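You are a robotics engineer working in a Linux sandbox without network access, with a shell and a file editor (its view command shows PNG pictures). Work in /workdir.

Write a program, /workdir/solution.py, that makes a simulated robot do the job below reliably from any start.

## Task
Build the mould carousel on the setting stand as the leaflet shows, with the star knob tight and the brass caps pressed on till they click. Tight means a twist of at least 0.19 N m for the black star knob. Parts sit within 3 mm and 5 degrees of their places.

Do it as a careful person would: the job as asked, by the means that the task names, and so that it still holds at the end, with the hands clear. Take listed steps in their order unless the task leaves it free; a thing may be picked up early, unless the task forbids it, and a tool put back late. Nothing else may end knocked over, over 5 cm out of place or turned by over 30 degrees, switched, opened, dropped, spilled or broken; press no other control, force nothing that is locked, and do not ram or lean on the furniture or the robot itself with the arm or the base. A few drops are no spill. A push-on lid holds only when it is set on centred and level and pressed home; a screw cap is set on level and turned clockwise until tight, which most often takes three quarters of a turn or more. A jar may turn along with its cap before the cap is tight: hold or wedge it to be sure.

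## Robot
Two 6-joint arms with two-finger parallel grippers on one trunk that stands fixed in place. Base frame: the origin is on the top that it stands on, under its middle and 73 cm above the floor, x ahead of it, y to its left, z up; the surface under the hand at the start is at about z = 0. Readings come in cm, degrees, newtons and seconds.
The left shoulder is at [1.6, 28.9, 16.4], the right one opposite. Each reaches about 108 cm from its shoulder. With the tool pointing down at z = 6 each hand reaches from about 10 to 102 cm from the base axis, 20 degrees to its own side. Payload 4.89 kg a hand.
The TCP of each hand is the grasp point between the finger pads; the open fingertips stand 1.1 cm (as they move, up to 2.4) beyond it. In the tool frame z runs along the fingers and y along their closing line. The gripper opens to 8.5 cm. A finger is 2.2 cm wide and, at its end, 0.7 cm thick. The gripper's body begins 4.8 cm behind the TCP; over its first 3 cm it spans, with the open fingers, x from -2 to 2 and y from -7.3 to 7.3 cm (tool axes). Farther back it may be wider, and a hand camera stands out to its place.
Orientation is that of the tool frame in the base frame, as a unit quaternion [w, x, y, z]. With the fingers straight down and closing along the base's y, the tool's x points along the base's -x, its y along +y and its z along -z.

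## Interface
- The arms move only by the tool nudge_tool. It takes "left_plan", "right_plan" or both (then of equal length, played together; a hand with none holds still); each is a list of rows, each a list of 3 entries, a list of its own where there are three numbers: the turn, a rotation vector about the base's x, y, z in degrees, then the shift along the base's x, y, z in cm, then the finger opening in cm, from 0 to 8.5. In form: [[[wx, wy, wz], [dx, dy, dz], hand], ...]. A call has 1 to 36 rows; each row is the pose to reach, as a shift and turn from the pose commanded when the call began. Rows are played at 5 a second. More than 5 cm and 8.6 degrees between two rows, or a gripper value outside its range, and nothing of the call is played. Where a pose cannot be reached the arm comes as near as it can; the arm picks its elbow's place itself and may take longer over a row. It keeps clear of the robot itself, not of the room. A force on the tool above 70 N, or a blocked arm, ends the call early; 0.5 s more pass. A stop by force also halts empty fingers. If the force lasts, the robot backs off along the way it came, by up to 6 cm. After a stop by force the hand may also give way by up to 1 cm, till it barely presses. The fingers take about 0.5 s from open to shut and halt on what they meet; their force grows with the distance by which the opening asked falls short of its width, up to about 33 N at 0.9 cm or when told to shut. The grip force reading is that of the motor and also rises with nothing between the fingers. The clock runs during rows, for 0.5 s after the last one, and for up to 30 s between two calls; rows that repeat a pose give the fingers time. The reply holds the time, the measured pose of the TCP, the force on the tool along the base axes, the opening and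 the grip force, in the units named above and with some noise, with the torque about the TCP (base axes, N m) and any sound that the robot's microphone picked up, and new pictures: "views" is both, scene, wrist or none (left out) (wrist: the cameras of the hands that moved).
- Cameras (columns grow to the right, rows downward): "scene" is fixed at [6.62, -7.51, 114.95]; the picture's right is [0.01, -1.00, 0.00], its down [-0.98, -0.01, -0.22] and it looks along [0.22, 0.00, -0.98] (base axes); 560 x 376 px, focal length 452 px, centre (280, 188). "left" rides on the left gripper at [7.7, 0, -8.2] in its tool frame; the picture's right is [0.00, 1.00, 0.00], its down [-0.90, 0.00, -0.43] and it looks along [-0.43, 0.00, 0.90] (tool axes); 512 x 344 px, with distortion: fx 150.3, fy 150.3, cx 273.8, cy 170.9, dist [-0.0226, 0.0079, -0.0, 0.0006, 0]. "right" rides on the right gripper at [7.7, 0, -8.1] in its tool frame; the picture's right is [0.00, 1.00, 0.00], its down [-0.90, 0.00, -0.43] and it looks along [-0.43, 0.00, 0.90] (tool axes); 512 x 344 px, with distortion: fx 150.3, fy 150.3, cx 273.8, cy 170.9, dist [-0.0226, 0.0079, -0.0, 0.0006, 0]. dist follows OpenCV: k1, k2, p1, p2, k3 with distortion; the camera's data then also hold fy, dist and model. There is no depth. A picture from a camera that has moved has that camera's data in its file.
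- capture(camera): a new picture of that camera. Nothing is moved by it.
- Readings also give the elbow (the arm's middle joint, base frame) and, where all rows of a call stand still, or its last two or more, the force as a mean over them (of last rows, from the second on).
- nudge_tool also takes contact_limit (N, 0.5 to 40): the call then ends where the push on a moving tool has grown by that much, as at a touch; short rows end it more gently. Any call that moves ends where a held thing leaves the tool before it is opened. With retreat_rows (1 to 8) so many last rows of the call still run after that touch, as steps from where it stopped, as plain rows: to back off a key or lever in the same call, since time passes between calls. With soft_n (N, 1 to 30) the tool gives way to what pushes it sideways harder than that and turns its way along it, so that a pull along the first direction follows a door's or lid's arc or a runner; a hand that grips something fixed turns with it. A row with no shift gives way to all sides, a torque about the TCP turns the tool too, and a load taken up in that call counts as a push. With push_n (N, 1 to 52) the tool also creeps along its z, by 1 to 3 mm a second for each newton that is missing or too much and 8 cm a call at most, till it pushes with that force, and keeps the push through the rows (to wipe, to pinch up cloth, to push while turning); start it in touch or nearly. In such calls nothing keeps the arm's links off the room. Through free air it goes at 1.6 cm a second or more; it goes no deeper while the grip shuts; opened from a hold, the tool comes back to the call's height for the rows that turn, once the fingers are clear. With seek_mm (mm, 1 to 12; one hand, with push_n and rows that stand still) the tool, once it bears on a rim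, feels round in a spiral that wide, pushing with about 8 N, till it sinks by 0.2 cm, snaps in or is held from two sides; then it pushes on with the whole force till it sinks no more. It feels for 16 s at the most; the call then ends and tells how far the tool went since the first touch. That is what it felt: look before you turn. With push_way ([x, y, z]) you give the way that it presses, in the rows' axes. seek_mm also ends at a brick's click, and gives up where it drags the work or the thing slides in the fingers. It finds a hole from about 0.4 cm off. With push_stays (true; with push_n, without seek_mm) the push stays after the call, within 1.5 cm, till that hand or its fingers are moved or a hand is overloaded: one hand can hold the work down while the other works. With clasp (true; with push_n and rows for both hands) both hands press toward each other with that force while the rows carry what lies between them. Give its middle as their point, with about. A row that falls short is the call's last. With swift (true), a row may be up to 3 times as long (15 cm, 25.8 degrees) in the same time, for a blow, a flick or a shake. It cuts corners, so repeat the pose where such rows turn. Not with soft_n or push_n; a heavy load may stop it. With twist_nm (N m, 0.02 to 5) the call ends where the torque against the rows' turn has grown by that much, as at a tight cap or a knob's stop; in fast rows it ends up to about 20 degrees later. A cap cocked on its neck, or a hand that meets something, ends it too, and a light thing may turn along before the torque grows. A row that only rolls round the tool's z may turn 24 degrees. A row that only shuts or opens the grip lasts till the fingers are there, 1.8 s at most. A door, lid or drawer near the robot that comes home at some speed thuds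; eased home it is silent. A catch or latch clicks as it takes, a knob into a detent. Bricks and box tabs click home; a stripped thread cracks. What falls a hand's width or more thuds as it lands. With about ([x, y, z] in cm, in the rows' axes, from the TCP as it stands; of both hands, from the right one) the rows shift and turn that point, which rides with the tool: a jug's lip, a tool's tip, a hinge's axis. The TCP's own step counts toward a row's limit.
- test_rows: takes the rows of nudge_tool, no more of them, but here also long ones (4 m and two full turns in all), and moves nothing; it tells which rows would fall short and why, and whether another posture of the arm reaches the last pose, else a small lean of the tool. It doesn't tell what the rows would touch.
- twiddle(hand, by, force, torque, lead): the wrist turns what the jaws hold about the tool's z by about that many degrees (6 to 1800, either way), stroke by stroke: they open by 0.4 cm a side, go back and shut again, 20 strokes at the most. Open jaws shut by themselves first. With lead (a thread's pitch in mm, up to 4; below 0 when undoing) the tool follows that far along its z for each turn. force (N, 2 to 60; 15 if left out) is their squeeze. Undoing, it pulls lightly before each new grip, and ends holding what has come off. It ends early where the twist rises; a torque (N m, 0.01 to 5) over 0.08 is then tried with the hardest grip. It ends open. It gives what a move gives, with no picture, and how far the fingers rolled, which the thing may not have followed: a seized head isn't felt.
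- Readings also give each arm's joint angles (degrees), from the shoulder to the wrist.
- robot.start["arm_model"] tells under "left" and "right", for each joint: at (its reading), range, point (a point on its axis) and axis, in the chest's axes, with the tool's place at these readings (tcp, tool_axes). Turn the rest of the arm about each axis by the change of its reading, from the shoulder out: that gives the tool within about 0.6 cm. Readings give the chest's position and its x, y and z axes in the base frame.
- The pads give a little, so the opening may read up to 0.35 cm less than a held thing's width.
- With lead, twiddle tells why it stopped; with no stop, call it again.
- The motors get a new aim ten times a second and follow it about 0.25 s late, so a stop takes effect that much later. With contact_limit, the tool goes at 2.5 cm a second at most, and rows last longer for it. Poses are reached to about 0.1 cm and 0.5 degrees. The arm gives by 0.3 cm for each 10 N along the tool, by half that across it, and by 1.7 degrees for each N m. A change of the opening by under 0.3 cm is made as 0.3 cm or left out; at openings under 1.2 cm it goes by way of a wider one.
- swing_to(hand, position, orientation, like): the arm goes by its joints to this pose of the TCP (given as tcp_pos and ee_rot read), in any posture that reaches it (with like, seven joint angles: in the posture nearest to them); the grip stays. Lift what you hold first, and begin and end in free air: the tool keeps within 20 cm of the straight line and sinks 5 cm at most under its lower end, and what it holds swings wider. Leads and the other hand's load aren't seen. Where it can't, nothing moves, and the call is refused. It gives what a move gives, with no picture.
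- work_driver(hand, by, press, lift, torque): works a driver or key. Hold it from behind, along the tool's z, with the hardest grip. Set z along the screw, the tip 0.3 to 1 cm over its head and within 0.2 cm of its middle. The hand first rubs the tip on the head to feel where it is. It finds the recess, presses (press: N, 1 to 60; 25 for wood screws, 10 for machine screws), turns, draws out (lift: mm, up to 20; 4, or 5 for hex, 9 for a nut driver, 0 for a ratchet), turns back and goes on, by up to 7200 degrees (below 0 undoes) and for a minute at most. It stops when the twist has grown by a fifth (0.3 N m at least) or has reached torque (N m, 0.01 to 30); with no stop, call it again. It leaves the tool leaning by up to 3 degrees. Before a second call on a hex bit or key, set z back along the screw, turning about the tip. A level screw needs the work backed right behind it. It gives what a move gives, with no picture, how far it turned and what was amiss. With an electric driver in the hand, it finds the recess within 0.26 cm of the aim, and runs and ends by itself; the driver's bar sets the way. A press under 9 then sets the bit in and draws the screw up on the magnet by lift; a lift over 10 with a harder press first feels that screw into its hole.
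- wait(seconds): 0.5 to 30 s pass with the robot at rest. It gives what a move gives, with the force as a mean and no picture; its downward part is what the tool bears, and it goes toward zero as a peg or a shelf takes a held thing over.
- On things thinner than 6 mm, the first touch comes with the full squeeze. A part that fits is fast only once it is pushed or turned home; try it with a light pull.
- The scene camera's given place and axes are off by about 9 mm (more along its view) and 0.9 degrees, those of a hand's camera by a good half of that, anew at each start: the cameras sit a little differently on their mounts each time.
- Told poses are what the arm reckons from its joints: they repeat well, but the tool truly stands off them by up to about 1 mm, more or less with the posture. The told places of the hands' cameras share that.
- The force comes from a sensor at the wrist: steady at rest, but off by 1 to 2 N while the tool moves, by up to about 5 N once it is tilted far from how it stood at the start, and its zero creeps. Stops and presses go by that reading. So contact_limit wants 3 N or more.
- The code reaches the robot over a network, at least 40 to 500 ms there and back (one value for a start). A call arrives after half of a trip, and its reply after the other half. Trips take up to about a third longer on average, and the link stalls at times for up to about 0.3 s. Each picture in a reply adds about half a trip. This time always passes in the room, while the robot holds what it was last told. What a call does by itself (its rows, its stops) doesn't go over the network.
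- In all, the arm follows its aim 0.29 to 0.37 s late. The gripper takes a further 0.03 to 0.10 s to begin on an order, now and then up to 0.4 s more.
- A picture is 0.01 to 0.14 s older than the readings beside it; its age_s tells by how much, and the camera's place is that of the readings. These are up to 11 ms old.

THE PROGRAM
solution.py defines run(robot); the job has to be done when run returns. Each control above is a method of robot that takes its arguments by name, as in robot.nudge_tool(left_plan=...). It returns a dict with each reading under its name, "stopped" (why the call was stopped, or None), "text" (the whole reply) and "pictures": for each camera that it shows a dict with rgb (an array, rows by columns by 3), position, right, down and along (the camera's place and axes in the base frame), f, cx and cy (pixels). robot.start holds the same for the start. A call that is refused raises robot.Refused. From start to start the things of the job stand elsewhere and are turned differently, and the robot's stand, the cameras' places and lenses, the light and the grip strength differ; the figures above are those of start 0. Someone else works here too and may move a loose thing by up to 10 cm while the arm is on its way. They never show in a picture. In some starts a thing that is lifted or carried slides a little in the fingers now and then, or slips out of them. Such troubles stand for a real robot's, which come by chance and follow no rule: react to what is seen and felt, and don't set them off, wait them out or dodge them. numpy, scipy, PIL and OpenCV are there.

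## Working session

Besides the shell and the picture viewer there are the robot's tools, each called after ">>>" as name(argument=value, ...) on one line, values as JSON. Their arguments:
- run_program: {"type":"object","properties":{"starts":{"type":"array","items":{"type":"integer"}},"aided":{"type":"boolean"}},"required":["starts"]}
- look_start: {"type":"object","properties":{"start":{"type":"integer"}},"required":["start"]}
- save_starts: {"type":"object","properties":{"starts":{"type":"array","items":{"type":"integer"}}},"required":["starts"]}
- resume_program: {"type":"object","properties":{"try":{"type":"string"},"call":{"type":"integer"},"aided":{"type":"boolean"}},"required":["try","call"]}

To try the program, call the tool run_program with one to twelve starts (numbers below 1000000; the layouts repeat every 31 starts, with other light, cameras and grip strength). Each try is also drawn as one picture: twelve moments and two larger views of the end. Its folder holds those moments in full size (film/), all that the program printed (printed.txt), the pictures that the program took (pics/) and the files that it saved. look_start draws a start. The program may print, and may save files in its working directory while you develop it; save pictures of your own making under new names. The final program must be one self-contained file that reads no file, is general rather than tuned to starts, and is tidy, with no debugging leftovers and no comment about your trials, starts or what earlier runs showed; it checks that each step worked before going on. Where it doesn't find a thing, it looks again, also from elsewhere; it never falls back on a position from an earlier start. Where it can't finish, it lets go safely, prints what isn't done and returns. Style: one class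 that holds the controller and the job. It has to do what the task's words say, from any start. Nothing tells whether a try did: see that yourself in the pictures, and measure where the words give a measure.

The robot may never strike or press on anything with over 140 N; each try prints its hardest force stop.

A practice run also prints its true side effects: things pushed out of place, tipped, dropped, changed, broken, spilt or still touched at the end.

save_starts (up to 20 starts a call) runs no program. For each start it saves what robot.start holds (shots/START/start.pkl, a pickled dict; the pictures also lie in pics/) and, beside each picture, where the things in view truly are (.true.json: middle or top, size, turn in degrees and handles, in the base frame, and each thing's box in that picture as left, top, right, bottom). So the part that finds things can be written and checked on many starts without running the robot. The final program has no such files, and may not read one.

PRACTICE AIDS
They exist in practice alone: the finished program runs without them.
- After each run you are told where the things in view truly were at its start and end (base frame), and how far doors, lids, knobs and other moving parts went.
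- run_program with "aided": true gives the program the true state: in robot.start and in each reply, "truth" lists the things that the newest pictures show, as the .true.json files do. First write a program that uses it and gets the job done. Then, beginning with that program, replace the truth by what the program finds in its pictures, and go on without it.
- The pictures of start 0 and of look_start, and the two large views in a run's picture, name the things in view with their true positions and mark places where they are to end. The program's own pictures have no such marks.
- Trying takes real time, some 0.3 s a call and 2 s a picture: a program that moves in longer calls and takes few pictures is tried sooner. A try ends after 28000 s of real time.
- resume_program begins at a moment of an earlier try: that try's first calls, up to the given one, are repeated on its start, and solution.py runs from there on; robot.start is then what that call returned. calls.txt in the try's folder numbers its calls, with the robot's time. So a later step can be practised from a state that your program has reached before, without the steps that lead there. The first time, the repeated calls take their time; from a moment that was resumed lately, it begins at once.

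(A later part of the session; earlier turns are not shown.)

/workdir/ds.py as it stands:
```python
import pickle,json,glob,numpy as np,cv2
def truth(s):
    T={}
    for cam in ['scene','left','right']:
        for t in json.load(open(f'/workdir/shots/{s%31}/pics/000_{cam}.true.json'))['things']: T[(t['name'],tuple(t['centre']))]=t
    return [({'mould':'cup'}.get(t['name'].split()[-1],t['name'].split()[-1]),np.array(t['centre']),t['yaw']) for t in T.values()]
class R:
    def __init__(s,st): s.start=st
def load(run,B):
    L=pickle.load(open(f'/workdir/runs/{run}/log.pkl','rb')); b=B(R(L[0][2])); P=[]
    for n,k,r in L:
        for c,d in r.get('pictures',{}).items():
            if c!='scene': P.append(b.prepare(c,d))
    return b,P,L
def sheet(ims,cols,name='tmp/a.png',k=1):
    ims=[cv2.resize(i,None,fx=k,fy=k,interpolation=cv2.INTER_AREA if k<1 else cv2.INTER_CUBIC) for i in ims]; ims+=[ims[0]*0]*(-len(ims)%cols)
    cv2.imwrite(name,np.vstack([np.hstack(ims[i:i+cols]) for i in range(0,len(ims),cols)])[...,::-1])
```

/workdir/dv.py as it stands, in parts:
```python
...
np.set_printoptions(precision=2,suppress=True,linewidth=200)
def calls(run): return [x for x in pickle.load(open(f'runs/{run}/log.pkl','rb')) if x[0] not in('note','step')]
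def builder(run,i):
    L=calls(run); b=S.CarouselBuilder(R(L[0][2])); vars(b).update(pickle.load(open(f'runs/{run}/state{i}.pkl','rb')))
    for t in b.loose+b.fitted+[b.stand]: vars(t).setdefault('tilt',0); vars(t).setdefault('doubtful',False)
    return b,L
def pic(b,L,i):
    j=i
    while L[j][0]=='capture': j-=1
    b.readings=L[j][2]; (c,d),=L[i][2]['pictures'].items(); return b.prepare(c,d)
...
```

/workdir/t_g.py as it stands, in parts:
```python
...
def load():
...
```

>>> run_program(starts=[148,154,146,1,3,5,8,12,14,17])

```text
start 148: the program ran to its end; ended at 1107 s after 324 calls; force stops 0; side effects: none; picture: runs/050_start148/film.png
truly, at the start (base frame, cm): bronze thrust collar middle [39.5, -13.7, 0.5], turned -8.0 degrees; carousel plate middle [14.4, -17.6, 3.5], turned 91.0 degrees; red spacer sleeve middle [26.1, -33.8, 1.5], turned -151.0 degrees; clamp washer middle [49.4, 0.3, 0.4], turned -17.0 degrees; blue seat ring middle [30.7, -61.3, 0.5], turned -176.0 degrees; nylon cup mould middle [18.5, -33.8, 2.3], turned -43.0 degrees; blue seat ring middle [13.1, -54.8, 0.5], turned 59.0 degrees; nylon cup mould middle [53.8, -76.9, 2.3], turned 14.0 degrees; blue seat ring middle [23.1, -45.6, 0.5], turned -160.0 degrees; nylon cup mould middle [40.2, -50.7, 2.3], turned 130.0 degrees; blue seat ring middle [28.9, -77.6, 0.5], turned 21.0 degrees; nylon cup mould middle [13.1, -82.7, 2.3], turned 62.0 degrees; blue seat ring middle [28.9, -85.9, 0.5], turned 168.0 degrees; nylon cup mould middle [44.8, -82.3, 2.3], turned -128.0 degrees; brass mould cap middle [32.9, -51.6, 0.7], turned -80.0 degrees; brass mould cap middle [15.3, -64.7, 0.7], turned 162.0 degrees
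truly, at the end (base frame, cm): bronze thrust collar middle [35.7, -41.0, 4.5], turned -63.0 degrees; carousel plate middle [35.7, -41.0, 8.5], turned -17.0 degrees; red spacer sleeve middle [27.7, -20.7, 1.5], turned 177.0 degrees; blue seat ring middle [30.7, -61.3, 0.5], turned -176.0 degrees; nylon cup mould middle [14.1, -33.0, 2.3], turned -36.0 degrees; blue seat ring middle [13.1, -54.8, 0.5], turned 59.0 degrees; nylon cup mould middle [53.8, -76.9, 2.3], turned 14.0 degrees; blue seat ring middle [14.0, -72.7, 0.5], turned 130.0 degrees; nylon cup mould middle [23.0, -69.7, 2.3], turned 80.0 degrees; blue seat ring middle [28.9, -77.6, 0.5], turned 21.0 degrees; nylon cup mould middle [13.1, -82.7, 2.3], turned 62.0 degrees; blue seat ring middle [28.9, -85.9, 0.5], turned 168.0 degrees; nylon cup mould middle [44.8, -82.3, 2.3], turned -128.0 degrees; brass mould cap middle [40.9, -60.7, 0.7], turned -75.0 degrees; brass mould cap middle [15.3, -64.7, 0.7], turned 162.0 degrees; brass mould cap middle [48.6, -54.5, 0.7], turned 65.0 degrees
The carousel is built: the knob is tight and all five caps are pressed on.

start 154: the program ran to its end; ended at 472 s after 157 calls; force stops 0; side effects: none; picture: runs/050_start154/film.png
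truly, at the start (base frame, cm): bronze thrust collar middle [49.4, 7.6, 0.5], turned -110.0 degrees; carousel plate middle [37.9, 24.1, 3.5], turned -90.0 degrees; red spacer sleeve middle [62.5, 30.2, 1.5], turned -49.0 degrees; clamp washer middle [55.9, 22.7, 0.4], turned -94.0 degrees; blue seat ring middle [22.8, 1.3, 0.5], turned 127.0 degrees; nylon cup mould middle [18.9, 11.9, 2.3], turned -87.0 degrees; blue seat ring middle [22.7, -8.5, 0.5], turned -7.0 degrees; nylon cup mould middle [32.2, -18.0, 2.3], turned -171.0 degrees; blue seat ring middle [12.7, -6.4, 0.5], turned 60.0 degrees; nylon cup mould middle [31.1, -28.5, 2.3], turned -113.0 degrees; blue seat ring middle [21.4, -31.9, 0.5], turned 87.0 degrees; nylon cup mould middle [36.5, -37.5, 2.3], turned -87.0 degrees; blue seat ring middle [58.4, -38.9, 0.5], turned 126.0 degrees; nylon cup mould middle [42.5, -46.5, 2.3], turned 26.0 degrees; brass mould cap middle [43.6, -19.6, 0.7], turned 78.0 degrees; brass mould cap middle [48.5, -24.3, 0.7], turned 14.0 degrees
truly, at the end (base frame, cm): bronze thrust collar middle [35.7, -1.0, 4.5], turned -152.0 degrees; carousel plate middle [35.7, -1.0, 8.5], turned -90.0 degrees; red spacer sleeve middle [62.5, 30.2, 1.5], turned -49.0 degrees; clamp washer middle [55.9, 22.7, 0.4], turned -94.0 degrees; blue seat ring middle [17.0, 3.2, 0.5], turned 32.0 degrees; nylon cup mould middle [18.9, 11.9, 2.3], turned -87.0 degrees; blue seat ring middle [22.7, -8.5, 0.5], turned -7.0 degrees; nylon cup mould middle [32.2, -18.0, 2.3], turned -171.0 degrees; blue seat ring middle [12.7, -6.4, 0.5], turned 60.0 degrees; nylon cup mould middle [31.1, -28.5, 2.3], turned -113.0 degrees; blue seat ring middle [21.4, -31.9, 0.5], turned 87.0 degrees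; nylon cup mould middle [36.5, -37.5, 2.3], turned -87.0 degrees; blue seat ring middle [58.4, -38.9, 0.5], turned 126.0 degrees; nylon cup mould middle [42.5, -46.5, 2.3], turned 26.0 degrees; brass mould cap middle [43.6, -19.6, 0.7], turned 78.0 degrees; brass mould cap middle [48.5, -24.3, 0.7], turned 14.0 degrees
The carousel is built: the knob is tight and all five caps are pressed on.

start 146: the program ran to its end; ended at 640 s after 207 calls; force stops 0; side effects: none; picture: runs/050_start146/film.png
truly, at the start (base frame, cm): bronze thrust collar middle [48.4, 6.8, 0.5], turned -12.0 degrees; carousel plate middle [38.9, 25.4, 3.5], turned -79.0 degrees; red spacer sleeve middle [57.8, 20.2, 1.5], turned -7.0 degrees; clamp washer middle [57.5, 39.4, 0.4], turned -88.0 degrees; blue seat ring middle [22.7, -8.1, 0.5], turned 106.0 degrees; nylon cup mould middle [41.3, 8.2, 2.3], turned 172.0 degrees; blue seat ring middle [59.8, -37.0, 0.5], turned -87.0 degrees; nylon cup mould middle [46.1, -4.3, 2.3], turned -49.0 degrees; blue seat ring middle [37.1, -18.1, 0.5], turned 98.0 degrees; nylon cup mould middle [35.5, -36.9, 2.3], turned -121.0 degrees; blue seat ring middle [45.1, -32.7, 0.5], turned 173.0 degrees; nylon cup mould middle [9.5, -26.2, 2.3], turned 76.0 degrees; blue seat ring middle [54.9, -47.2, 0.5], turned -32.0 degrees; nylon cup mould middle [36.2, -48.9, 2.3], turned -157.0 degrees; brass mould cap middle [42.8, -24.1, 0.7], turned -77.0 degrees; brass mould cap middle [23.7, -41.2, 0.7], turned 9.0 degrees
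truly, at the end (base frame, cm): carousel plate middle [35.7, -1.0, 8.5], turned -162.0 degrees; red spacer sleeve middle [57.8, 20.2, 1.5], turned -7.0 degrees; clamp washer middle [57.5, 39.4, 0.4], turned -88.0 degrees; blue seat ring middle [22.7, -8.1, 0.5], turned 106.0 degrees; nylon cup mould middle [23.1, 12.2, 2.3], turned 162.0 degrees; blue seat ring middle [59.8, -37.0, 0.5], turned -87.0 degrees; nylon cup mould middle [26.1, -17.8, 2.3], turned -64.0 degrees; blue seat ring middle [37.1, -18.1, 0.5], turned 98.0 degrees; nylon cup mould middle [35.5, -36.9, 2.3], turned -121.0 degrees; blue seat ring middle [45.1, -32.7, 0.5], turned 173.0 degrees; nylon cup mould middle [9.5, -26.2, 2.3], turned 76.0 degrees; blue seat ring middle [54.9, -47.2, 0.5], turned -32.0 degrees; nylon cup mould middle [36.2, -48.9, 2.3], turned -157.0 degrees; brass mould cap middle [42.8, -24.1, 0.7], turned -77.0 degrees; brass mould cap middle [23.7, -41.2, 0.7], turned 9.0 degrees; brass mould cap middle [46.2, -15.1, 0.7], turned 11.0 degrees
The carousel is built: the knob is tight and all five caps are pressed on.

start 1: the program ran to its end; ended at 705 s after 225 calls; force stops 0; side effects: none; picture: runs/050_start1/film.png
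truly, at the start (base frame, cm): bronze thrust collar middle [55.9, 34.8, 0.5], turned -41.0 degrees; carousel plate middle [20.3, 19.4, 3.5], turned 45.0 degrees; red spacer sleeve middle [45.3, 6.0, 1.5], turned 112.0 degrees; clamp washer middle [44.7, 30.7, 0.4], turned -179.0 degrees; blue seat ring middle [11.2, -16.7, 0.5], turned 61.0 degrees; nylon cup mould middle [30.7, -13.0, 2.3], turned -117.0 degrees; blue seat ring middle [22.8, 0.1, 0.5], turned -74.0 degrees; nylon cup mould middle [36.1, -28.5, 2.3], turned -53.0 degrees; blue seat ring middle [25.5, -34.8, 0.5], turned -87.0 degrees; nylon cup mould middle [21.5, -11.6, 2.3], turned 16.0 degrees; blue seat ring middle [49.9, -39.3, 0.5], turned -177.0 degrees; nylon cup mould middle [43.6, -27.4, 2.3], turned 10.0 degrees; blue seat ring middle [18.3, -32.5, 0.5], turned 88.0 degrees; nylon cup mould middle [38.3, -45.3, 2.3], turned 179.0 degrees; brass mould cap middle [55.4, -43.3, 0.7], turned 90.0 degrees; brass mould cap middle [59.8, -22.4, 0.7], turned -176.0 degrees
truly, at the end (base frame, cm): carousel plate middle [35.7, -1.0, 8.5], turned -18.0 degrees; red spacer sleeve middle [49.0, 11.0, 1.5], turned 107.0 degrees; clamp washer middle [44.7, 30.7, 0.4], turned -179.0 degrees; blue seat ring middle [11.2, -16.7, 0.5], turned 61.0 degrees; nylon cup mould middle [29.0, -17.5, 2.3], turned -127.0 degrees; blue seat ring middle [17.0, 3.5, 0.5], turned 41.0 degrees; nylon cup mould middle [36.1, -28.5, 2.3], turned -53.0 degrees; blue seat ring middle [25.5, -34.8, 0.5], turned -87.0 degrees; nylon cup mould middle [21.5, -11.6, 2.3], turned 16.0 degrees; blue seat ring middle [49.9, -39.3, 0.5], turned -177.0 degrees; nylon cup mould middle [43.6, -27.4, 2.3], turned 10.0 degrees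; blue seat ring middle [18.3, -32.5, 0.5], turned 88.0 degrees; nylon cup mould middle [38.3, -45.3, 2.3], turned 179.0 degrees; brass mould cap middle [55.4, -43.3, 0.7], turned 90.0 degrees; brass mould cap middle [59.8, -22.4, 0.7], turned -176.0 degrees; brass mould cap middle [27.5, -22.8, 0.7], turned -27.0 degrees
The carousel is built: the knob is tight and all five caps are pressed on.

start 3: the program ran to its end; ended at 450 s after 144 calls; force stops 0; side effects: none; picture: runs/050_start3/film.png
truly, at the start (base frame, cm): bronze thrust collar middle [48.9, 29.1, 0.5], turned -73.0 degrees; carousel plate middle [23.1, 18.4, 3.5], turned -81.0 degrees; red spacer sleeve middle [57.7, 27.5, 1.5], turned 53.0 degrees; clamp washer middle [41.2, 21.6, 0.4], turned 40.0 degrees; blue seat ring middle [6.4, -10.1, 0.5], turned -93.0 degrees; nylon cup mould middle [46.9, 3.9, 2.3], turned -79.0 degrees; blue seat ring middle [25.5, -36.5, 0.5], turned -154.0 degrees; nylon cup mould middle [30.5, -45.7, 2.3], turned 149.0 degrees; blue seat ring middle [18.1, 2.6, 0.5], turned 19.0 degrees; nylon cup mould middle [21.1, -44.7, 2.3], turned -80.0 degrees; blue seat ring middle [42.6, -15.1, 0.5], turned 102.0 degrees; nylon cup mould middle [45.3, -27.3, 2.3], turned -30.0 degrees; blue seat ring middle [53.9, -42.0, 0.5], turned 69.0 degrees; nylon cup mould middle [36.8, -35.7, 2.3], turned 165.0 degrees; brass mould cap middle [45.5, -5.9, 0.7], turned 113.0 degrees; brass mould cap middle [50.7, -34.0, 0.7], turned 55.0 degrees
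truly, at the end (base frame, cm): carousel plate middle [35.6, -1.0, 8.5], turned -89.0 degrees; red spacer sleeve middle [57.7, 27.5, 1.5], turned 53.0 degrees; clamp washer middle [41.2, 21.6, 0.4], turned 40.0 degrees; blue seat ring middle [6.4, -10.1, 0.5], turned -93.0 degrees; nylon cup mould middle [47.4, -0.8, 2.3], turned -79.0 degrees; blue seat ring middle [25.5, -36.5, 0.5], turned -154.0 degrees; nylon cup mould middle [30.5, -45.7, 2.3], turned 149.0 degrees; blue seat ring middle [18.1, 2.6, 0.5], turned 19.0 degrees; nylon cup mould middle [21.1, -44.7, 2.3], turned -80.0 degrees; blue seat ring middle [42.6, -15.1, 0.5], turned 102.0 degrees; nylon cup mould middle [45.3, -27.3, 2.3], turned -30.0 degrees; blue seat ring middle [53.9, -42.0, 0.5], turned 69.0 degrees; nylon cup mould middle [36.8, -35.7, 2.3], turned 165.0 degrees; brass mould cap middle [35.0, -17.7, 0.7], turned 73.0 degrees; brass mould cap middle [50.7, -34.0, 0.7], turned 55.0 degrees; brass mould cap middle [25.9, -14.8, 0.7], turned -5.0 degrees
The carousel is built: the knob is tight and all five caps are pressed on.

start 5: the program ran to its end; ended at 511 s after 174 calls; force stops 0; side effects: none; picture: runs/050_start5/film.png
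truly, at the start (base frame, cm): bronze thrust collar middle [48.6, 29.7, 0.5], turned -69.0 degrees; carousel plate middle [33.8, 19.0, 3.5], turned -180.0 degrees; red spacer sleeve middle [49.3, -6.9, 1.5], turned -85.0 degrees; clamp washer middle [59.6, 21.6, 0.4], turned 2.0 degrees; blue seat ring middle [27.2, 4.3, 0.5], turned 2.0 degrees; nylon cup mould middle [27.9, -24.0, 2.3], turned -20.0 degrees; blue seat ring middle [26.5, -6.7, 0.5], turned -123.0 degrees; nylon cup mould middle [16.6, -50.2, 2.3], turned -25.0 degrees; blue seat ring middle [26.9, -43.5, 0.5], turned 31.0 degrees; nylon cup mould middle [42.1, -24.2, 2.3], turned -82.0 degrees; blue seat ring middle [29.8, -54.1, 0.5], turned -62.0 degrees; nylon cup mould middle [20.0, -31.2, 2.3], turned -35.0 degrees; blue seat ring middle [30.4, -16.1, 0.5], turned -175.0 degrees; nylon cup mould middle [49.9, -36.9, 2.3], turned -116.0 degrees; brass mould cap middle [20.9, -14.5, 0.7], turned -172.0 degrees; brass mould cap middle [46.3, -16.0, 0.7], turned 78.0 degrees
truly, at the end (base frame, cm): carousel plate middle [35.7, -6.0, 8.5], turned 128.0 degrees; red spacer sleeve middle [49.3, -6.9, 1.5], turned -85.0 degrees; clamp washer middle [59.6, 21.6, 0.4], turned 2.0 degrees; blue seat ring middle [20.1, 4.2, 0.5], turned 6.0 degrees; nylon cup mould middle [27.9, -24.0, 2.3], turned -20.0 degrees; blue seat ring middle [17.0, -4.7, 0.5], turned 56.0 degrees; nylon cup mould middle [16.6, -50.2, 2.3], turned -25.0 degrees; blue seat ring middle [26.9, -43.5, 0.5], turned 31.0 degrees; nylon cup mould middle [42.1, -24.2, 2.3], turned -82.0 degrees; blue seat ring middle [29.8, -54.1, 0.5], turned -62.0 degrees; nylon cup mould middle [20.0, -31.2, 2.3], turned -35.0 degrees; blue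 seat ring middle [32.1, -34.9, 0.5], turned -161.0 degrees; nylon cup mould middle [49.9, -36.9, 2.3], turned -116.0 degrees; brass mould cap middle [20.9, -14.5, 0.7], turned -172.0 degrees; brass mould cap middle [46.3, -16.0, 0.7], turned 78.0 degrees; brass mould cap middle [58.8, -38.3, 0.7], turned 117.0 degrees
The carousel is built: the knob is tight and all five caps are pressed on.

start 8: the program ran to its end; ended at 413 s after 148 calls; force stops 0; side effects: none; picture: runs/050_start8/film.png
truly, at the start (base frame, cm): bronze thrust collar middle [50.0, 10.8, 0.5], turned -63.0 degrees; carousel plate middle [21.6, 16.7, 3.5], turned -156.0 degrees; red spacer sleeve middle [44.4, -4.8, 1.5], turned -126.0 degrees; clamp washer middle [48.9, 28.1, 0.4], turned -87.0 degrees; blue seat ring middle [26.6, -3.3, 0.5], turned -59.0 degrees; nylon cup mould middle [12.7, -25.6, 2.3], turned 78.0 degrees; blue seat ring middle [13.0, -1.9, 0.5], turned -113.0 degrees; nylon cup mould middle [19.1, -38.3, 2.3], turned 138.0 degrees; blue seat ring middle [35.2, -45.2, 0.5], turned -95.0 degrees; nylon cup mould middle [41.2, -31.5, 2.3], turned 72.0 degrees; blue seat ring middle [31.3, -30.0, 0.5], turned -63.0 degrees; nylon cup mould middle [61.2, -29.1, 2.3], turned 94.0 degrees; blue seat ring middle [26.7, -11.8, 0.5], turned 110.0 degrees; nylon cup mould middle [53.6, -38.4, 2.3], turned -124.0 degrees; brass mould cap middle [26.2, -40.1, 0.7], turned 120.0 degrees; brass mould cap middle [43.5, -42.0, 0.7], turned 71.0 degrees
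truly, at the end (base frame, cm): carousel plate middle [35.7, -1.0, 8.5], turned -163.0 degrees; red spacer sleeve middle [41.0, 24.2, 1.5], turned 114.0 degrees; clamp washer middle [48.9, 28.1, 0.4], turned -87.0 degrees; blue seat ring middle [17.1, -11.7, 0.5], turned -19.0 degrees; nylon cup mould middle [12.7, -25.6, 2.3], turned 78.0 degrees; blue seat ring middle [13.0, -1.9, 0.5], turned -113.0 degrees; nylon cup mould middle [19.1, -38.3, 2.3], turned 138.0 degrees; blue seat ring middle [35.2, -45.2, 0.5], turned -95.0 degrees; nylon cup mould middle [41.2, -31.5, 2.3], turned 72.0 degrees; blue seat ring middle [31.3, -30.0, 0.5], turned -63.0 degrees; nylon cup mould middle [61.2, -29.1, 2.3], turned 94.0 degrees; blue seat ring middle [26.7, -11.8, 0.5], turned 110.0 degrees; nylon cup mould middle [53.6, -38.4, 2.3], turned -124.0 degrees; brass mould cap middle [26.2, -40.1, 0.7], turned 120.0 degrees; brass mould cap middle [43.5, -42.0, 0.7], turned 71.0 degrees; brass mould cap middle [21.1, -26.4, 0.7], turned 140.0 degrees
The carousel is built: the knob is tight and all five caps are pressed on.

start 12: the program ran to its end; ended at 637 s after 208 calls; force stops 0; side effects: none; picture: runs/050_start12/film.png
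truly, at the start (base frame, cm): bronze thrust collar middle [23.7, 4.8, 0.5], turned 37.0 degrees; carousel plate middle [26.3, 25.7, 3.5], turned 98.0 degrees; red spacer sleeve middle [55.8, 32.7, 1.5], turned -61.0 degrees; clamp washer middle [42.0, 30.8, 0.4], turned 76.0 degrees; blue seat ring middle [29.4, -25.3, 0.5], turned 102.0 degrees; nylon cup mould middle [24.9, -12.6, 2.3], turned -60.0 degrees; blue seat ring middle [44.3, -16.2, 0.5], turned -103.0 degrees; nylon cup mould middle [14.6, -12.5, 2.3], turned 121.0 degrees; blue seat ring middle [32.7, -46.0, 0.5], turned -153.0 degrees; nylon cup mould middle [35.2, -15.1, 2.3], turned 126.0 degrees; blue seat ring middle [43.8, -27.4, 0.5], turned 78.0 degrees; nylon cup mould middle [60.8, -28.4, 2.3], turned 8.0 degrees; blue seat ring middle [27.3, -35.3, 0.5], turned -4.0 degrees; nylon cup mould middle [41.5, -42.3, 2.3], turned 92.0 degrees; brass mould cap middle [37.0, -31.9, 0.7], turned -52.0 degrees; brass mould cap middle [22.0, -2.7, 0.7], turned 87.0 degrees
truly, at the end (base frame, cm): bronze thrust collar middle [35.7, -1.0, 4.5], turned 40.0 degrees; carousel plate middle [35.7, -1.0, 8.5], turned 57.0 degrees; red spacer sleeve middle [55.8, 32.7, 1.5], turned -61.0 degrees; clamp washer middle [42.0, 30.8, 0.4], turned 76.0 degrees; blue seat ring middle [29.4, -25.3, 0.5], turned 102.0 degrees; nylon cup mould middle [24.9, -12.6, 2.3], turned -60.0 degrees; blue seat ring middle [44.3, -16.2, 0.5], turned -103.0 degrees; nylon cup mould middle [14.6, -12.5, 2.3], turned 121.0 degrees; blue seat ring middle [32.7, -46.0, 0.5], turned -153.0 degrees; nylon cup mould middle [35.2, -15.1, 2.3], turned 126.0 degrees; blue seat ring middle [43.8, -27.4, 0.5], turned 78.0 degrees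; nylon cup mould middle [60.8, -28.4, 2.3], turned 8.0 degrees; blue seat ring middle [27.3, -35.3, 0.5], turned -4.0 degrees; nylon cup mould middle [41.5, -42.3, 2.3], turned 92.0 degrees; brass mould cap middle [37.0, -31.9, 0.7], turned -52.0 degrees; brass mould cap middle [22.0, -2.7, 0.7], turned 87.0 degrees
The carousel is built: the knob is tight and all five caps are pressed on.

start 14: the program ran to its end; ended at 429 s after 138 calls; force stops 0; side effects: none; picture: runs/050_start14/film.png
truly, at the start (base frame, cm): bronze thrust collar middle [35.5, 22.8, 0.5], turned -27.0 degrees; carousel plate middle [18.4, 16.9, 3.5], turned -156.0 degrees; red spacer sleeve middle [44.3, -6.6, 1.5], turned -120.0 degrees; clamp washer middle [59.9, 27.8, 0.4], turned 138.0 degrees; blue seat ring middle [50.1, -25.0, 0.5], turned 179.0 degrees; nylon cup mould middle [33.2, -34.8, 2.3], turned -157.0 degrees; blue seat ring middle [15.3, -18.4, 0.5], turned 52.0 degrees; nylon cup mould middle [38.3, -46.6, 2.3], turned 42.0 degrees; blue seat ring middle [24.6, -30.5, 0.5], turned -142.0 degrees; nylon cup mould middle [41.6, -30.0, 2.3], turned -108.0 degrees; blue seat ring middle [21.4, -43.7, 0.5], turned -110.0 degrees; nylon cup mould middle [49.8, -34.1, 2.3], turned -104.0 degrees; blue seat ring middle [29.5, -21.0, 0.5], turned 13.0 degrees; nylon cup mould middle [49.8, -43.6, 2.3], turned -37.0 degrees; brass mould cap middle [39.6, -37.9, 0.7], turned 63.0 degrees; brass mould cap middle [61.4, -26.8, 0.7], turned 123.0 degrees
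truly, at the end (base frame, cm): carousel plate middle [35.7, -1.0, 8.5], turned 128.0 degrees; red spacer sleeve middle [47.9, -10.1, 1.5], turned -120.0 degrees; clamp washer middle [59.9, 27.8, 0.4], turned 138.0 degrees; blue seat ring middle [50.1, -25.0, 0.5], turned 179.0 degrees; nylon cup mould middle [33.2, -34.8, 2.3], turned -157.0 degrees; blue seat ring middle [15.3, -18.4, 0.5], turned 52.0 degrees; nylon cup mould middle [38.3, -46.6, 2.3], turned 42.0 degrees; blue seat ring middle [24.6, -30.5, 0.5], turned -142.0 degrees; nylon cup mould middle [41.6, -30.0, 2.3], turned -108.0 degrees; blue seat ring middle [21.4, -43.7, 0.5], turned -110.0 degrees; nylon cup mould middle [49.8, -34.1, 2.3], turned -104.0 degrees; blue seat ring middle [29.5, -21.0, 0.5], turned 13.0 degrees; nylon cup mould middle [49.8, -43.6, 2.3], turned -37.0 degrees; brass mould cap middle [39.6, -37.9, 0.7], turned 63.0 degrees; brass mould cap middle [61.4, -26.8, 0.7], turned 123.0 degrees; brass mould cap middle [17.0, -2.7, 0.7], turned -123.0 degrees
The carousel is built: the knob is tight and all five caps are pressed on.

start 17: the program ran to its end; ended at 535 s after 166 calls; force stops 0; side effects: none; picture: runs/050_start17/film.png
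truly, at the start (base frame, cm): bronze thrust collar middle [45.0, 31.5, 0.5], turned -154.0 degrees; carousel plate middle [28.9, 26.3, 3.5], turned 97.0 degrees; red spacer sleeve middle [44.4, 10.4, 1.5], turned 43.0 degrees; clamp washer middle [59.7, 38.4, 0.4], turned -94.0 degrees; blue seat ring middle [34.1, -28.6, 0.5], turned -107.0 degrees; nylon cup mould middle [43.3, -24.7, 2.3], turned -11.0 degrees; blue seat ring middle [23.7, -21.2, 0.5], turned 115.0 degrees; nylon cup mould middle [54.1, -26.6, 2.3], turned -177.0 degrees; blue seat ring middle [25.9, -8.5, 0.5], turned -115.0 degrees; nylon cup mould middle [19.7, -35.8, 2.3], turned 141.0 degrees; blue seat ring middle [33.1, -18.9, 0.5], turned 47.0 degrees; nylon cup mould middle [46.2, -7.5, 2.3], turned 0.0 degrees; blue seat ring middle [52.7, -33.2, 0.5], turned 93.0 degrees; nylon cup mould middle [37.9, -44.8, 2.3], turned 93.0 degrees; brass mould cap middle [64.8, -25.6, 0.7], turned 171.0 degrees; brass mould cap middle [43.0, -17.3, 0.7], turned -25.0 degrees
truly, at the end (base frame, cm): carousel plate middle [35.7, -0.9, 8.5], turned 53.0 degrees; red spacer sleeve middle [44.4, 10.4, 1.5], turned 42.0 degrees; clamp washer middle [59.7, 38.4, 0.4], turned -94.0 degrees; blue seat ring middle [34.1, -28.6, 0.5], turned -107.0 degrees; nylon cup mould middle [43.3, -24.7, 2.3], turned -11.0 degrees; blue seat ring middle [23.7, -21.2, 0.5], turned 115.0 degrees; nylon cup mould middle [54.1, -26.6, 2.3], turned -177.0 degrees; blue seat ring middle [23.0, -11.8, 0.5], turned -175.0 degrees; nylon cup mould middle [19.7, -35.8, 2.3], turned 141.0 degrees; blue seat ring middle [33.1, -18.9, 0.5], turned 47.0 degrees; nylon cup mould middle [41.1, -35.8, 2.3], turned -4.0 degrees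; blue seat ring middle [52.7, -33.2, 0.5], turned 93.0 degrees; nylon cup mould middle [37.9, -44.8, 2.3], turned 93.0 degrees; brass mould cap middle [64.8, -25.6, 0.7], turned 171.0 degrees; brass mould cap middle [43.0, -17.3, 0.7], turned -25.0 degrees; brass mould cap middle [20.0, 6.3, 0.7], turned -109.0 degrees
The carousel is built: the knob is tight and all five caps are pressed on.
```

```bash
cd /workdir && for r in runs/050_*; do echo ${r#runs/}; python3 lg.py ${r#runs/} n | grep -E "STAGED|n plate|SETBACK|shove" | grep -v "staged drop" | cut -c1-110; done; python3 sm.py 050_start3 | grep -v PRINT
```

```text
050_start1
  n SETBACK the sleeve is not where it was seen
  n STAGED plate [ 0.05  0.08 15.7 ]
  n SETBACK no loose plate is to be seen
  n plate [27.69  7.35  2.22] [-0.16  0.17  0.97]
  n seen plate left
050_start12
  n STAGED plate [ 0.02  0.07 15.7 ]
  n SETBACK no loose plate is to be seen
  n plate [38.57 12.41  0.75] [-0.01  0.08  1.  ]
  n seen plate right
050_start14
  n SETBACK the fingers did not close on the sleeve
  n STAGED plate [-6.08  5.53 17.72]
  n plate [27.08  7.15  2.17] [-0.17  0.16  0.97]
  n seen plate left
050_start146
  n STAGED plate [ 0.07  0.05 15.59]
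  n SETBACK no loose plate is to be seen
  n plate [37.9  10.77  2.2 ] [0.05 0.23 0.97]
  n seen plate left
050_start148
  n STAGED plate [ 0.03  0.02 15.69]
  n SETBACK no loose plate is to be seen
  n SETBACK no loose plate is to be seen
  n plate [ 25.69 -31.52   0.79] [-0.06  0.05  1.  ]
  n seen plate right
050_start154
  n SETBACK the collar is not where it was seen
  n STAGED plate [ 0.67  1.61 15.69]
  n plate [41.77  8.58  2.31] [0.15 0.21 0.97]
  n seen plate right
050_start17
  n SETBACK the fingers did not close on the cup
  n STAGED plate [ 0.01 12.06 14.93]
  n plate [35.05 16.46  0.11] [ 0. -0.  1.]
  n seen plate left
050_start3
  n SETBACK the fingers did not close on the cup
  n STAGED plate [-1.83  3.99 15.82]
  n plate [30.97  8.18  2.59] [-0.14  0.24  0.96]
  n seen plate left
050_start5
  n SETBACK the collar did not come up with the hand
  n STAGED plate [-0.03  0.04 15.67]
  n plate [35.61 -6.01  6.14] [0.03 0.   1.  ]
  n seen plate left
050_start8
  n STAGED plate [-1.81  3.96 15.75]
  n plate [30.93  8.53  2.65] [-0.14  0.24  0.96]
  n seen plate left
050_start3 step 2 calls 144 seeks 0 slips 
  step1: #74 fingers did not close on cup; #100 STAGED plate r4 z16;
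```

```bash
cd /workdir && python3 lg.py 050_start3 a 64:100 | cut -c1-190; echo; python3 sm.py 050_start14 050_start17 | grep -v PRINT
```

```text
64 193s r nudg 21 {'contact_limit': 5} [ 25.99 -14.78   2.61] [-0.3  0.2  0.5] [ 0.04 -0.07  0.02] 2.51  20 : the force on the tool changed 
65 195s r nudg 2 {} [ 25.99 -14.78   2.6 ] [-0.1 -0.1  0.1] [ 0.06 -0.02  0.01] 3.76 
66 197s r nudg 3 {} [ 25.96 -14.79   7.26] [-0.4  0.2 -0.7] [ 0.02 -0.07 -0.01] 3.76 
67 202s r nudg 11 {} [46.94  4.   10.32] [ 0.1  0.  -0.2] [ 0.04 -0.01  0.  ] 5.78 
69 204s r nudg 2 {} [47.05  3.82 10.33] [-0.2  0.2 -0.1] [ 0.   -0.05 -0.03] 5.78 
70 206s r nudg 2 {} [47.06  3.94 10.41] [ 0.1 -0.6 -0.4] [ 0.12  0.01 -0.01] 5.78 
71 211s r nudg 24 {'contact_limit': 5} [47.02  3.97  4.41] [ 0.8 -0.5  0.2] [0.11 0.08 0.  ] 5.78 
72 213s r nudg 2 {} [47.01  3.98  4.42] [ 0.7 -0.6 -0.5] [ 0.11  0.09 -0.01] 2.77 
73 215s r nudg 2 {} [47.01  3.98  4.41] [ 0.6 -0.7 -0.4] [ 0.14  0.07 -0.02] 5.78 
74 216s r nudg 3 {} [47.02  3.96 10.31] [-0.6 -0.5 -0.4] [ 0.13 -0.11 -0.03] 5.78 
  n SETBACK the fingers did not close on the cup
75 221s r nudg 20 {} [47.05  3.97 12.9 ] [ 0.6 -0.1  0.2] [ 0.03  0.06 -0.01] 5.78 
76 223s r nudg 3 {} [47.    3.88 13.05] [0.  0.1 0. ] [ 0.02 -0.03 -0.02] 5.78 
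78 228s r nudg 17 {} [47.05  3.91 13.08] [-0.1 -0.4 -0.3] [ 0.11 -0.02  0.  ] 5.78 
80 233s r nudg 17 {} [47.06  3.97 13.15] [ 0.1 -0.5 -0.4] [ 0.12  0.   -0.03] 5.78 
  n examined cup [47.32 -0.81  2.29] 133.52 95.5 0 3 [0.39 0.66 0.52]
82 239s r nudg 9 {} [45.69 -5.94  7.28] [ 0.1 -0.7  0.2] [0.15 0.01 0.  ] 4.14 
84 245s r nudg 21 {'contact_limit': 5} [45.66 -5.95  2.68] [ 0.5 -0.9  0.2] [0.16 0.04 0.01] 4.14 
85 247s r nudg 2 {} [45.65 -5.95  2.7 ] [ 0.1 -1.2  0.4] [0.14 0.04 0.  ] 2.55 
87 249s r nudg 4 {} [45.66 -5.96  7.31] [ 1.   0.3 -0.7] [-0.01  0.14 -0.02] 2.55 
88 252s r nudg 8 {} [ 34.95 -17.69   7.38] [ 0.9 -0.5 -0.5] [0.13 0.12 0.  ] 2.55 
89 257s r nudg 21 {'contact_limit': 5} [ 34.94 -17.7    2.69] [-0.2 -0.5  2.7] [0.06 0.09 0.  ] 2.55 
90 259s r nudg 2 {} [ 34.95 -17.7    2.58] [ 0.1 -0.5 -0.9] [0.12 0.   0.01] 3.8 
91 260s r nudg 3 {} [ 34.93 -17.75   7.23] [-0.3 -0.1 -0.6] [ 0.05 -0.06 -0.02] 3.8 
92 265s r nudg 13 {} [23.1  18.45 12.76] [ 0.8 -0.7  0.2] [ 0.13  0.08 -0.02] 5.59 
94 268s r nudg 2 {} [23.24 18.41 12.74] [ 0.1 -0.9  0. ] [ 0.15  0.   -0.01] 5.59 
95 275s r nudg 31 {'contact_limit': 5} [23.23 18.4   4.15] [ 0.3 -0.1  0. ] [ 0.05  0.03 -0.02] 5.59 
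96 276s r nudg 2 {} [23.21 18.44  4.19] [-1.1  1.   0.1] [0.34 0.21 0.05] 4.07 
98 279s r nudg 6 {} [23.27 18.35 12.75] [ 0.2 -0.2 -6.8] [ 0.06  0.01 -0.02] 4.07 
99 282s r nudg 10 {} [33.93  2.98 20.01] [ 0.1 -0.1 -0.2] [ 0.04 -0.02 -0.01] 5.55 
100 284s r nudg 2 {} [33.93  2.98 20.01] [-0.1 -0.1 -0.1] [ 0.06 -0.05 -0.01] 2.74 
  n STAGED plate [-1.83  3.99 15.82]
  n SETBACK staged drop

050_start14 step 2 calls 138 seeks 0 slips 
  step1: #69 fingers did not close on sleeve; #93 STAGED plate r8 z18;
050_start146 step 2 calls 207 seeks 0 slips 
  step1: #103 STAGED plate r0 z16; #165 no loose plate;
050_start148 step 2 calls 324 seeks 0 slips 
  step1: #136 STAGED plate r0 z16; #208 no loose plate; #244 LEANT;** #284 no loose plate;
050_start17 step 2 calls 166 seeks 0 slips 
  step1: #67 fingers did not close on cup; #131 STAGED plate r12 z15;
```

```bash
cd /workdir && python3 lg.py 050_start146 a 101:125 | cut -c1-150;  python3 lg.py 050_start148 a 240:248 | cut -c1-330; cat > t_x.py <<'E'
from dv import *
ims=[]
for run in ('050_start146','050_start148','050_start1','050_start12'):
    b,L=builder(run,1); n=0
    for x in pickle.load(open(f'runs/{run}/log.pkl','rb')):
        if x[0] not in('note','step','start'): n+=1
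        if x[0]=='note' and x[1][0]=='STAGED' and x[1][1]=='plate': c=n; break
    idx=[i for i in range(c,c+40) if L[i][0]=='capture'][:4]
    print(run,c,idx)
    row=[]
    for i in idx:
        p=pic(b,L,i); im=cv2.resize((255*(p.rgb/255.)**.7).astype(np.uint8),(400,269)); cv2.putText(im,str(i),(3,15),0,.5,(255,255,0)); row.append(im)
    ims.append(np.hstack(row))
cv2.imwrite('tmp/v.png',np.vstack(ims)[...,::-1])
E
python3 t_x.py
```

```text
101 282s l nudg 6 {} [38.74 25.37 12.76] [-0.2 -0.6 -6.5] [ 0.09 -0.03 -0.01] 4.07 
102 287s l nudg 14 {} [35.76 -0.98 19.82] [-0.1 -0.6  0.2] [0.09 0.02 0.  ] 5.56 
103 288s l nudg 2 {} [35.76 -0.97 19.83] [ 0.1 -0.6  0.3] [0.08 0.03 0.  ] 2.69 
  n STAGED plate [ 0.07  0.05 15.59]
  n SETBACK staged drop
104 290s l nudg 2 {} [35.76 -0.97 19.82] [ 0.1 -0.8  0.1] [0.11 0.04 0.01] 5.27 
105 291s l nudg 3 {} [35.75 -0.95 23.04] [-0.5 -1.3 -0.7] [ 0.18 -0.06 -0.02] 5.27 
106 294s l nudg 8 {} [35.76 -0.96 23.03] [-1. -1. -1.] [ 0.13 -0.12 -0.01] 5.27 
108 298s l nudg 17 {} [35.73 -1.02 23.01] [-0.1 -0.6  0.3] [0.06 0.   0.  ] 5.27 
110 303s l nudg 17 {} [35.75 -1.01 22.98] [ 0.5 -0.3 -0.2] [0.02 0.09 0.  ] 5.27 
112 323s l nudg 3 {} [35.77 -0.95 20.98] [ 0.5 -0.9  0.6] [0.11 0.08 0.01] 5.27 
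114 330s l nudg 20 {} [35.75 -0.95 20.98] [-0.1 -0.6  0.6] [0.08 0.   0.01] 5.27 
115 333s l nudg 12 {} [35.8  -0.98 21.03] [-0.2 -0.8  0.2] [ 0.12 -0.01  0.01] 5.27 
117 338s l nudg 17 {} [35.8  -1.   21.01] [ 1.  -0.1  0.2] [ 0.01  0.15 -0.01] 5.27 
119 341s l nudg 3 {} [31.96  6.23 21.  ] [ 0.4 -0.8 -0.2] [0.11 0.06 0.01] 5.27 
121 348s l nudg 20 {} [ 33.39 -10.59  22.12] [ 0.  -0.1  0.7] [0.01 0.03 0.02] 5.27 
122 350s l nudg 9 {} [ 32.05 -17.77  20.94] [-0.2 -0.2  0.2] [0.05 0.   0.  ] 5.27 
124 357s l nudg 20 {} [47.33 12.41 10.5 ] [ 0.3 -0.9  0.7] [0.13 0.04 0.  ] 5.27 
125 358s l nudg 2 {} [47.4  13.94 10.05] [ 0.1 -1.8  0.4] [0.25 0.   0.  ] 5.27 
240 785s r nudg 23 {} [ 13.47 -28.51  68.41] [-0.9 -0.7 -0.6] [ 0.11 -0.14  0.  ] 5.24 
241 792s l nudg 29 {} [ 24.33 -29.54   9.99] [-0.3 -0.5 -0.9] [ 0.08 -0.07  0.05] 8.53 
243 800s l nudg 29 {} [13.45 28.59 68.48] [-0.8 -0.1 -0.3] [ 0.04 -0.16  0.03] 8.53 
244 805s r nudg 20 {} [ 25.93 -54.54  19.33] [-0.6 -0.5  0. ] [ 0.06 -0.08  0.01] 5.24 the right upper arm leant on something, up to 6 N
245 807s r nudg 4 {} [ 22.77 -54.83   9.98] [-0.7 -0.5  0.1] [ 0.08 -0.1   0.  ] 5.24 the right upper arm leant on something, up to 8 N
247 813s r nudg 20 {} [ 44.65 -48.55  20.69] [-1.  -0.7 -0.4] [ 0.1  -0.15  0.  ] 5.24 the right upper arm leant on something, up to 22 N
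248 816s r nudg 11 {} [ 55.98 -33.7   20.93] [-1.2 -0.5 -0.6] [ 0.08 -0.19  0.  ] 5.24 
050_start146 103 [107, 109, 111, 113]
050_start148 136 [140, 142, 144, 146]
050_start1 117 [122, 124, 126, 128]
050_start12 102 [106, 108, 110, 112]
```

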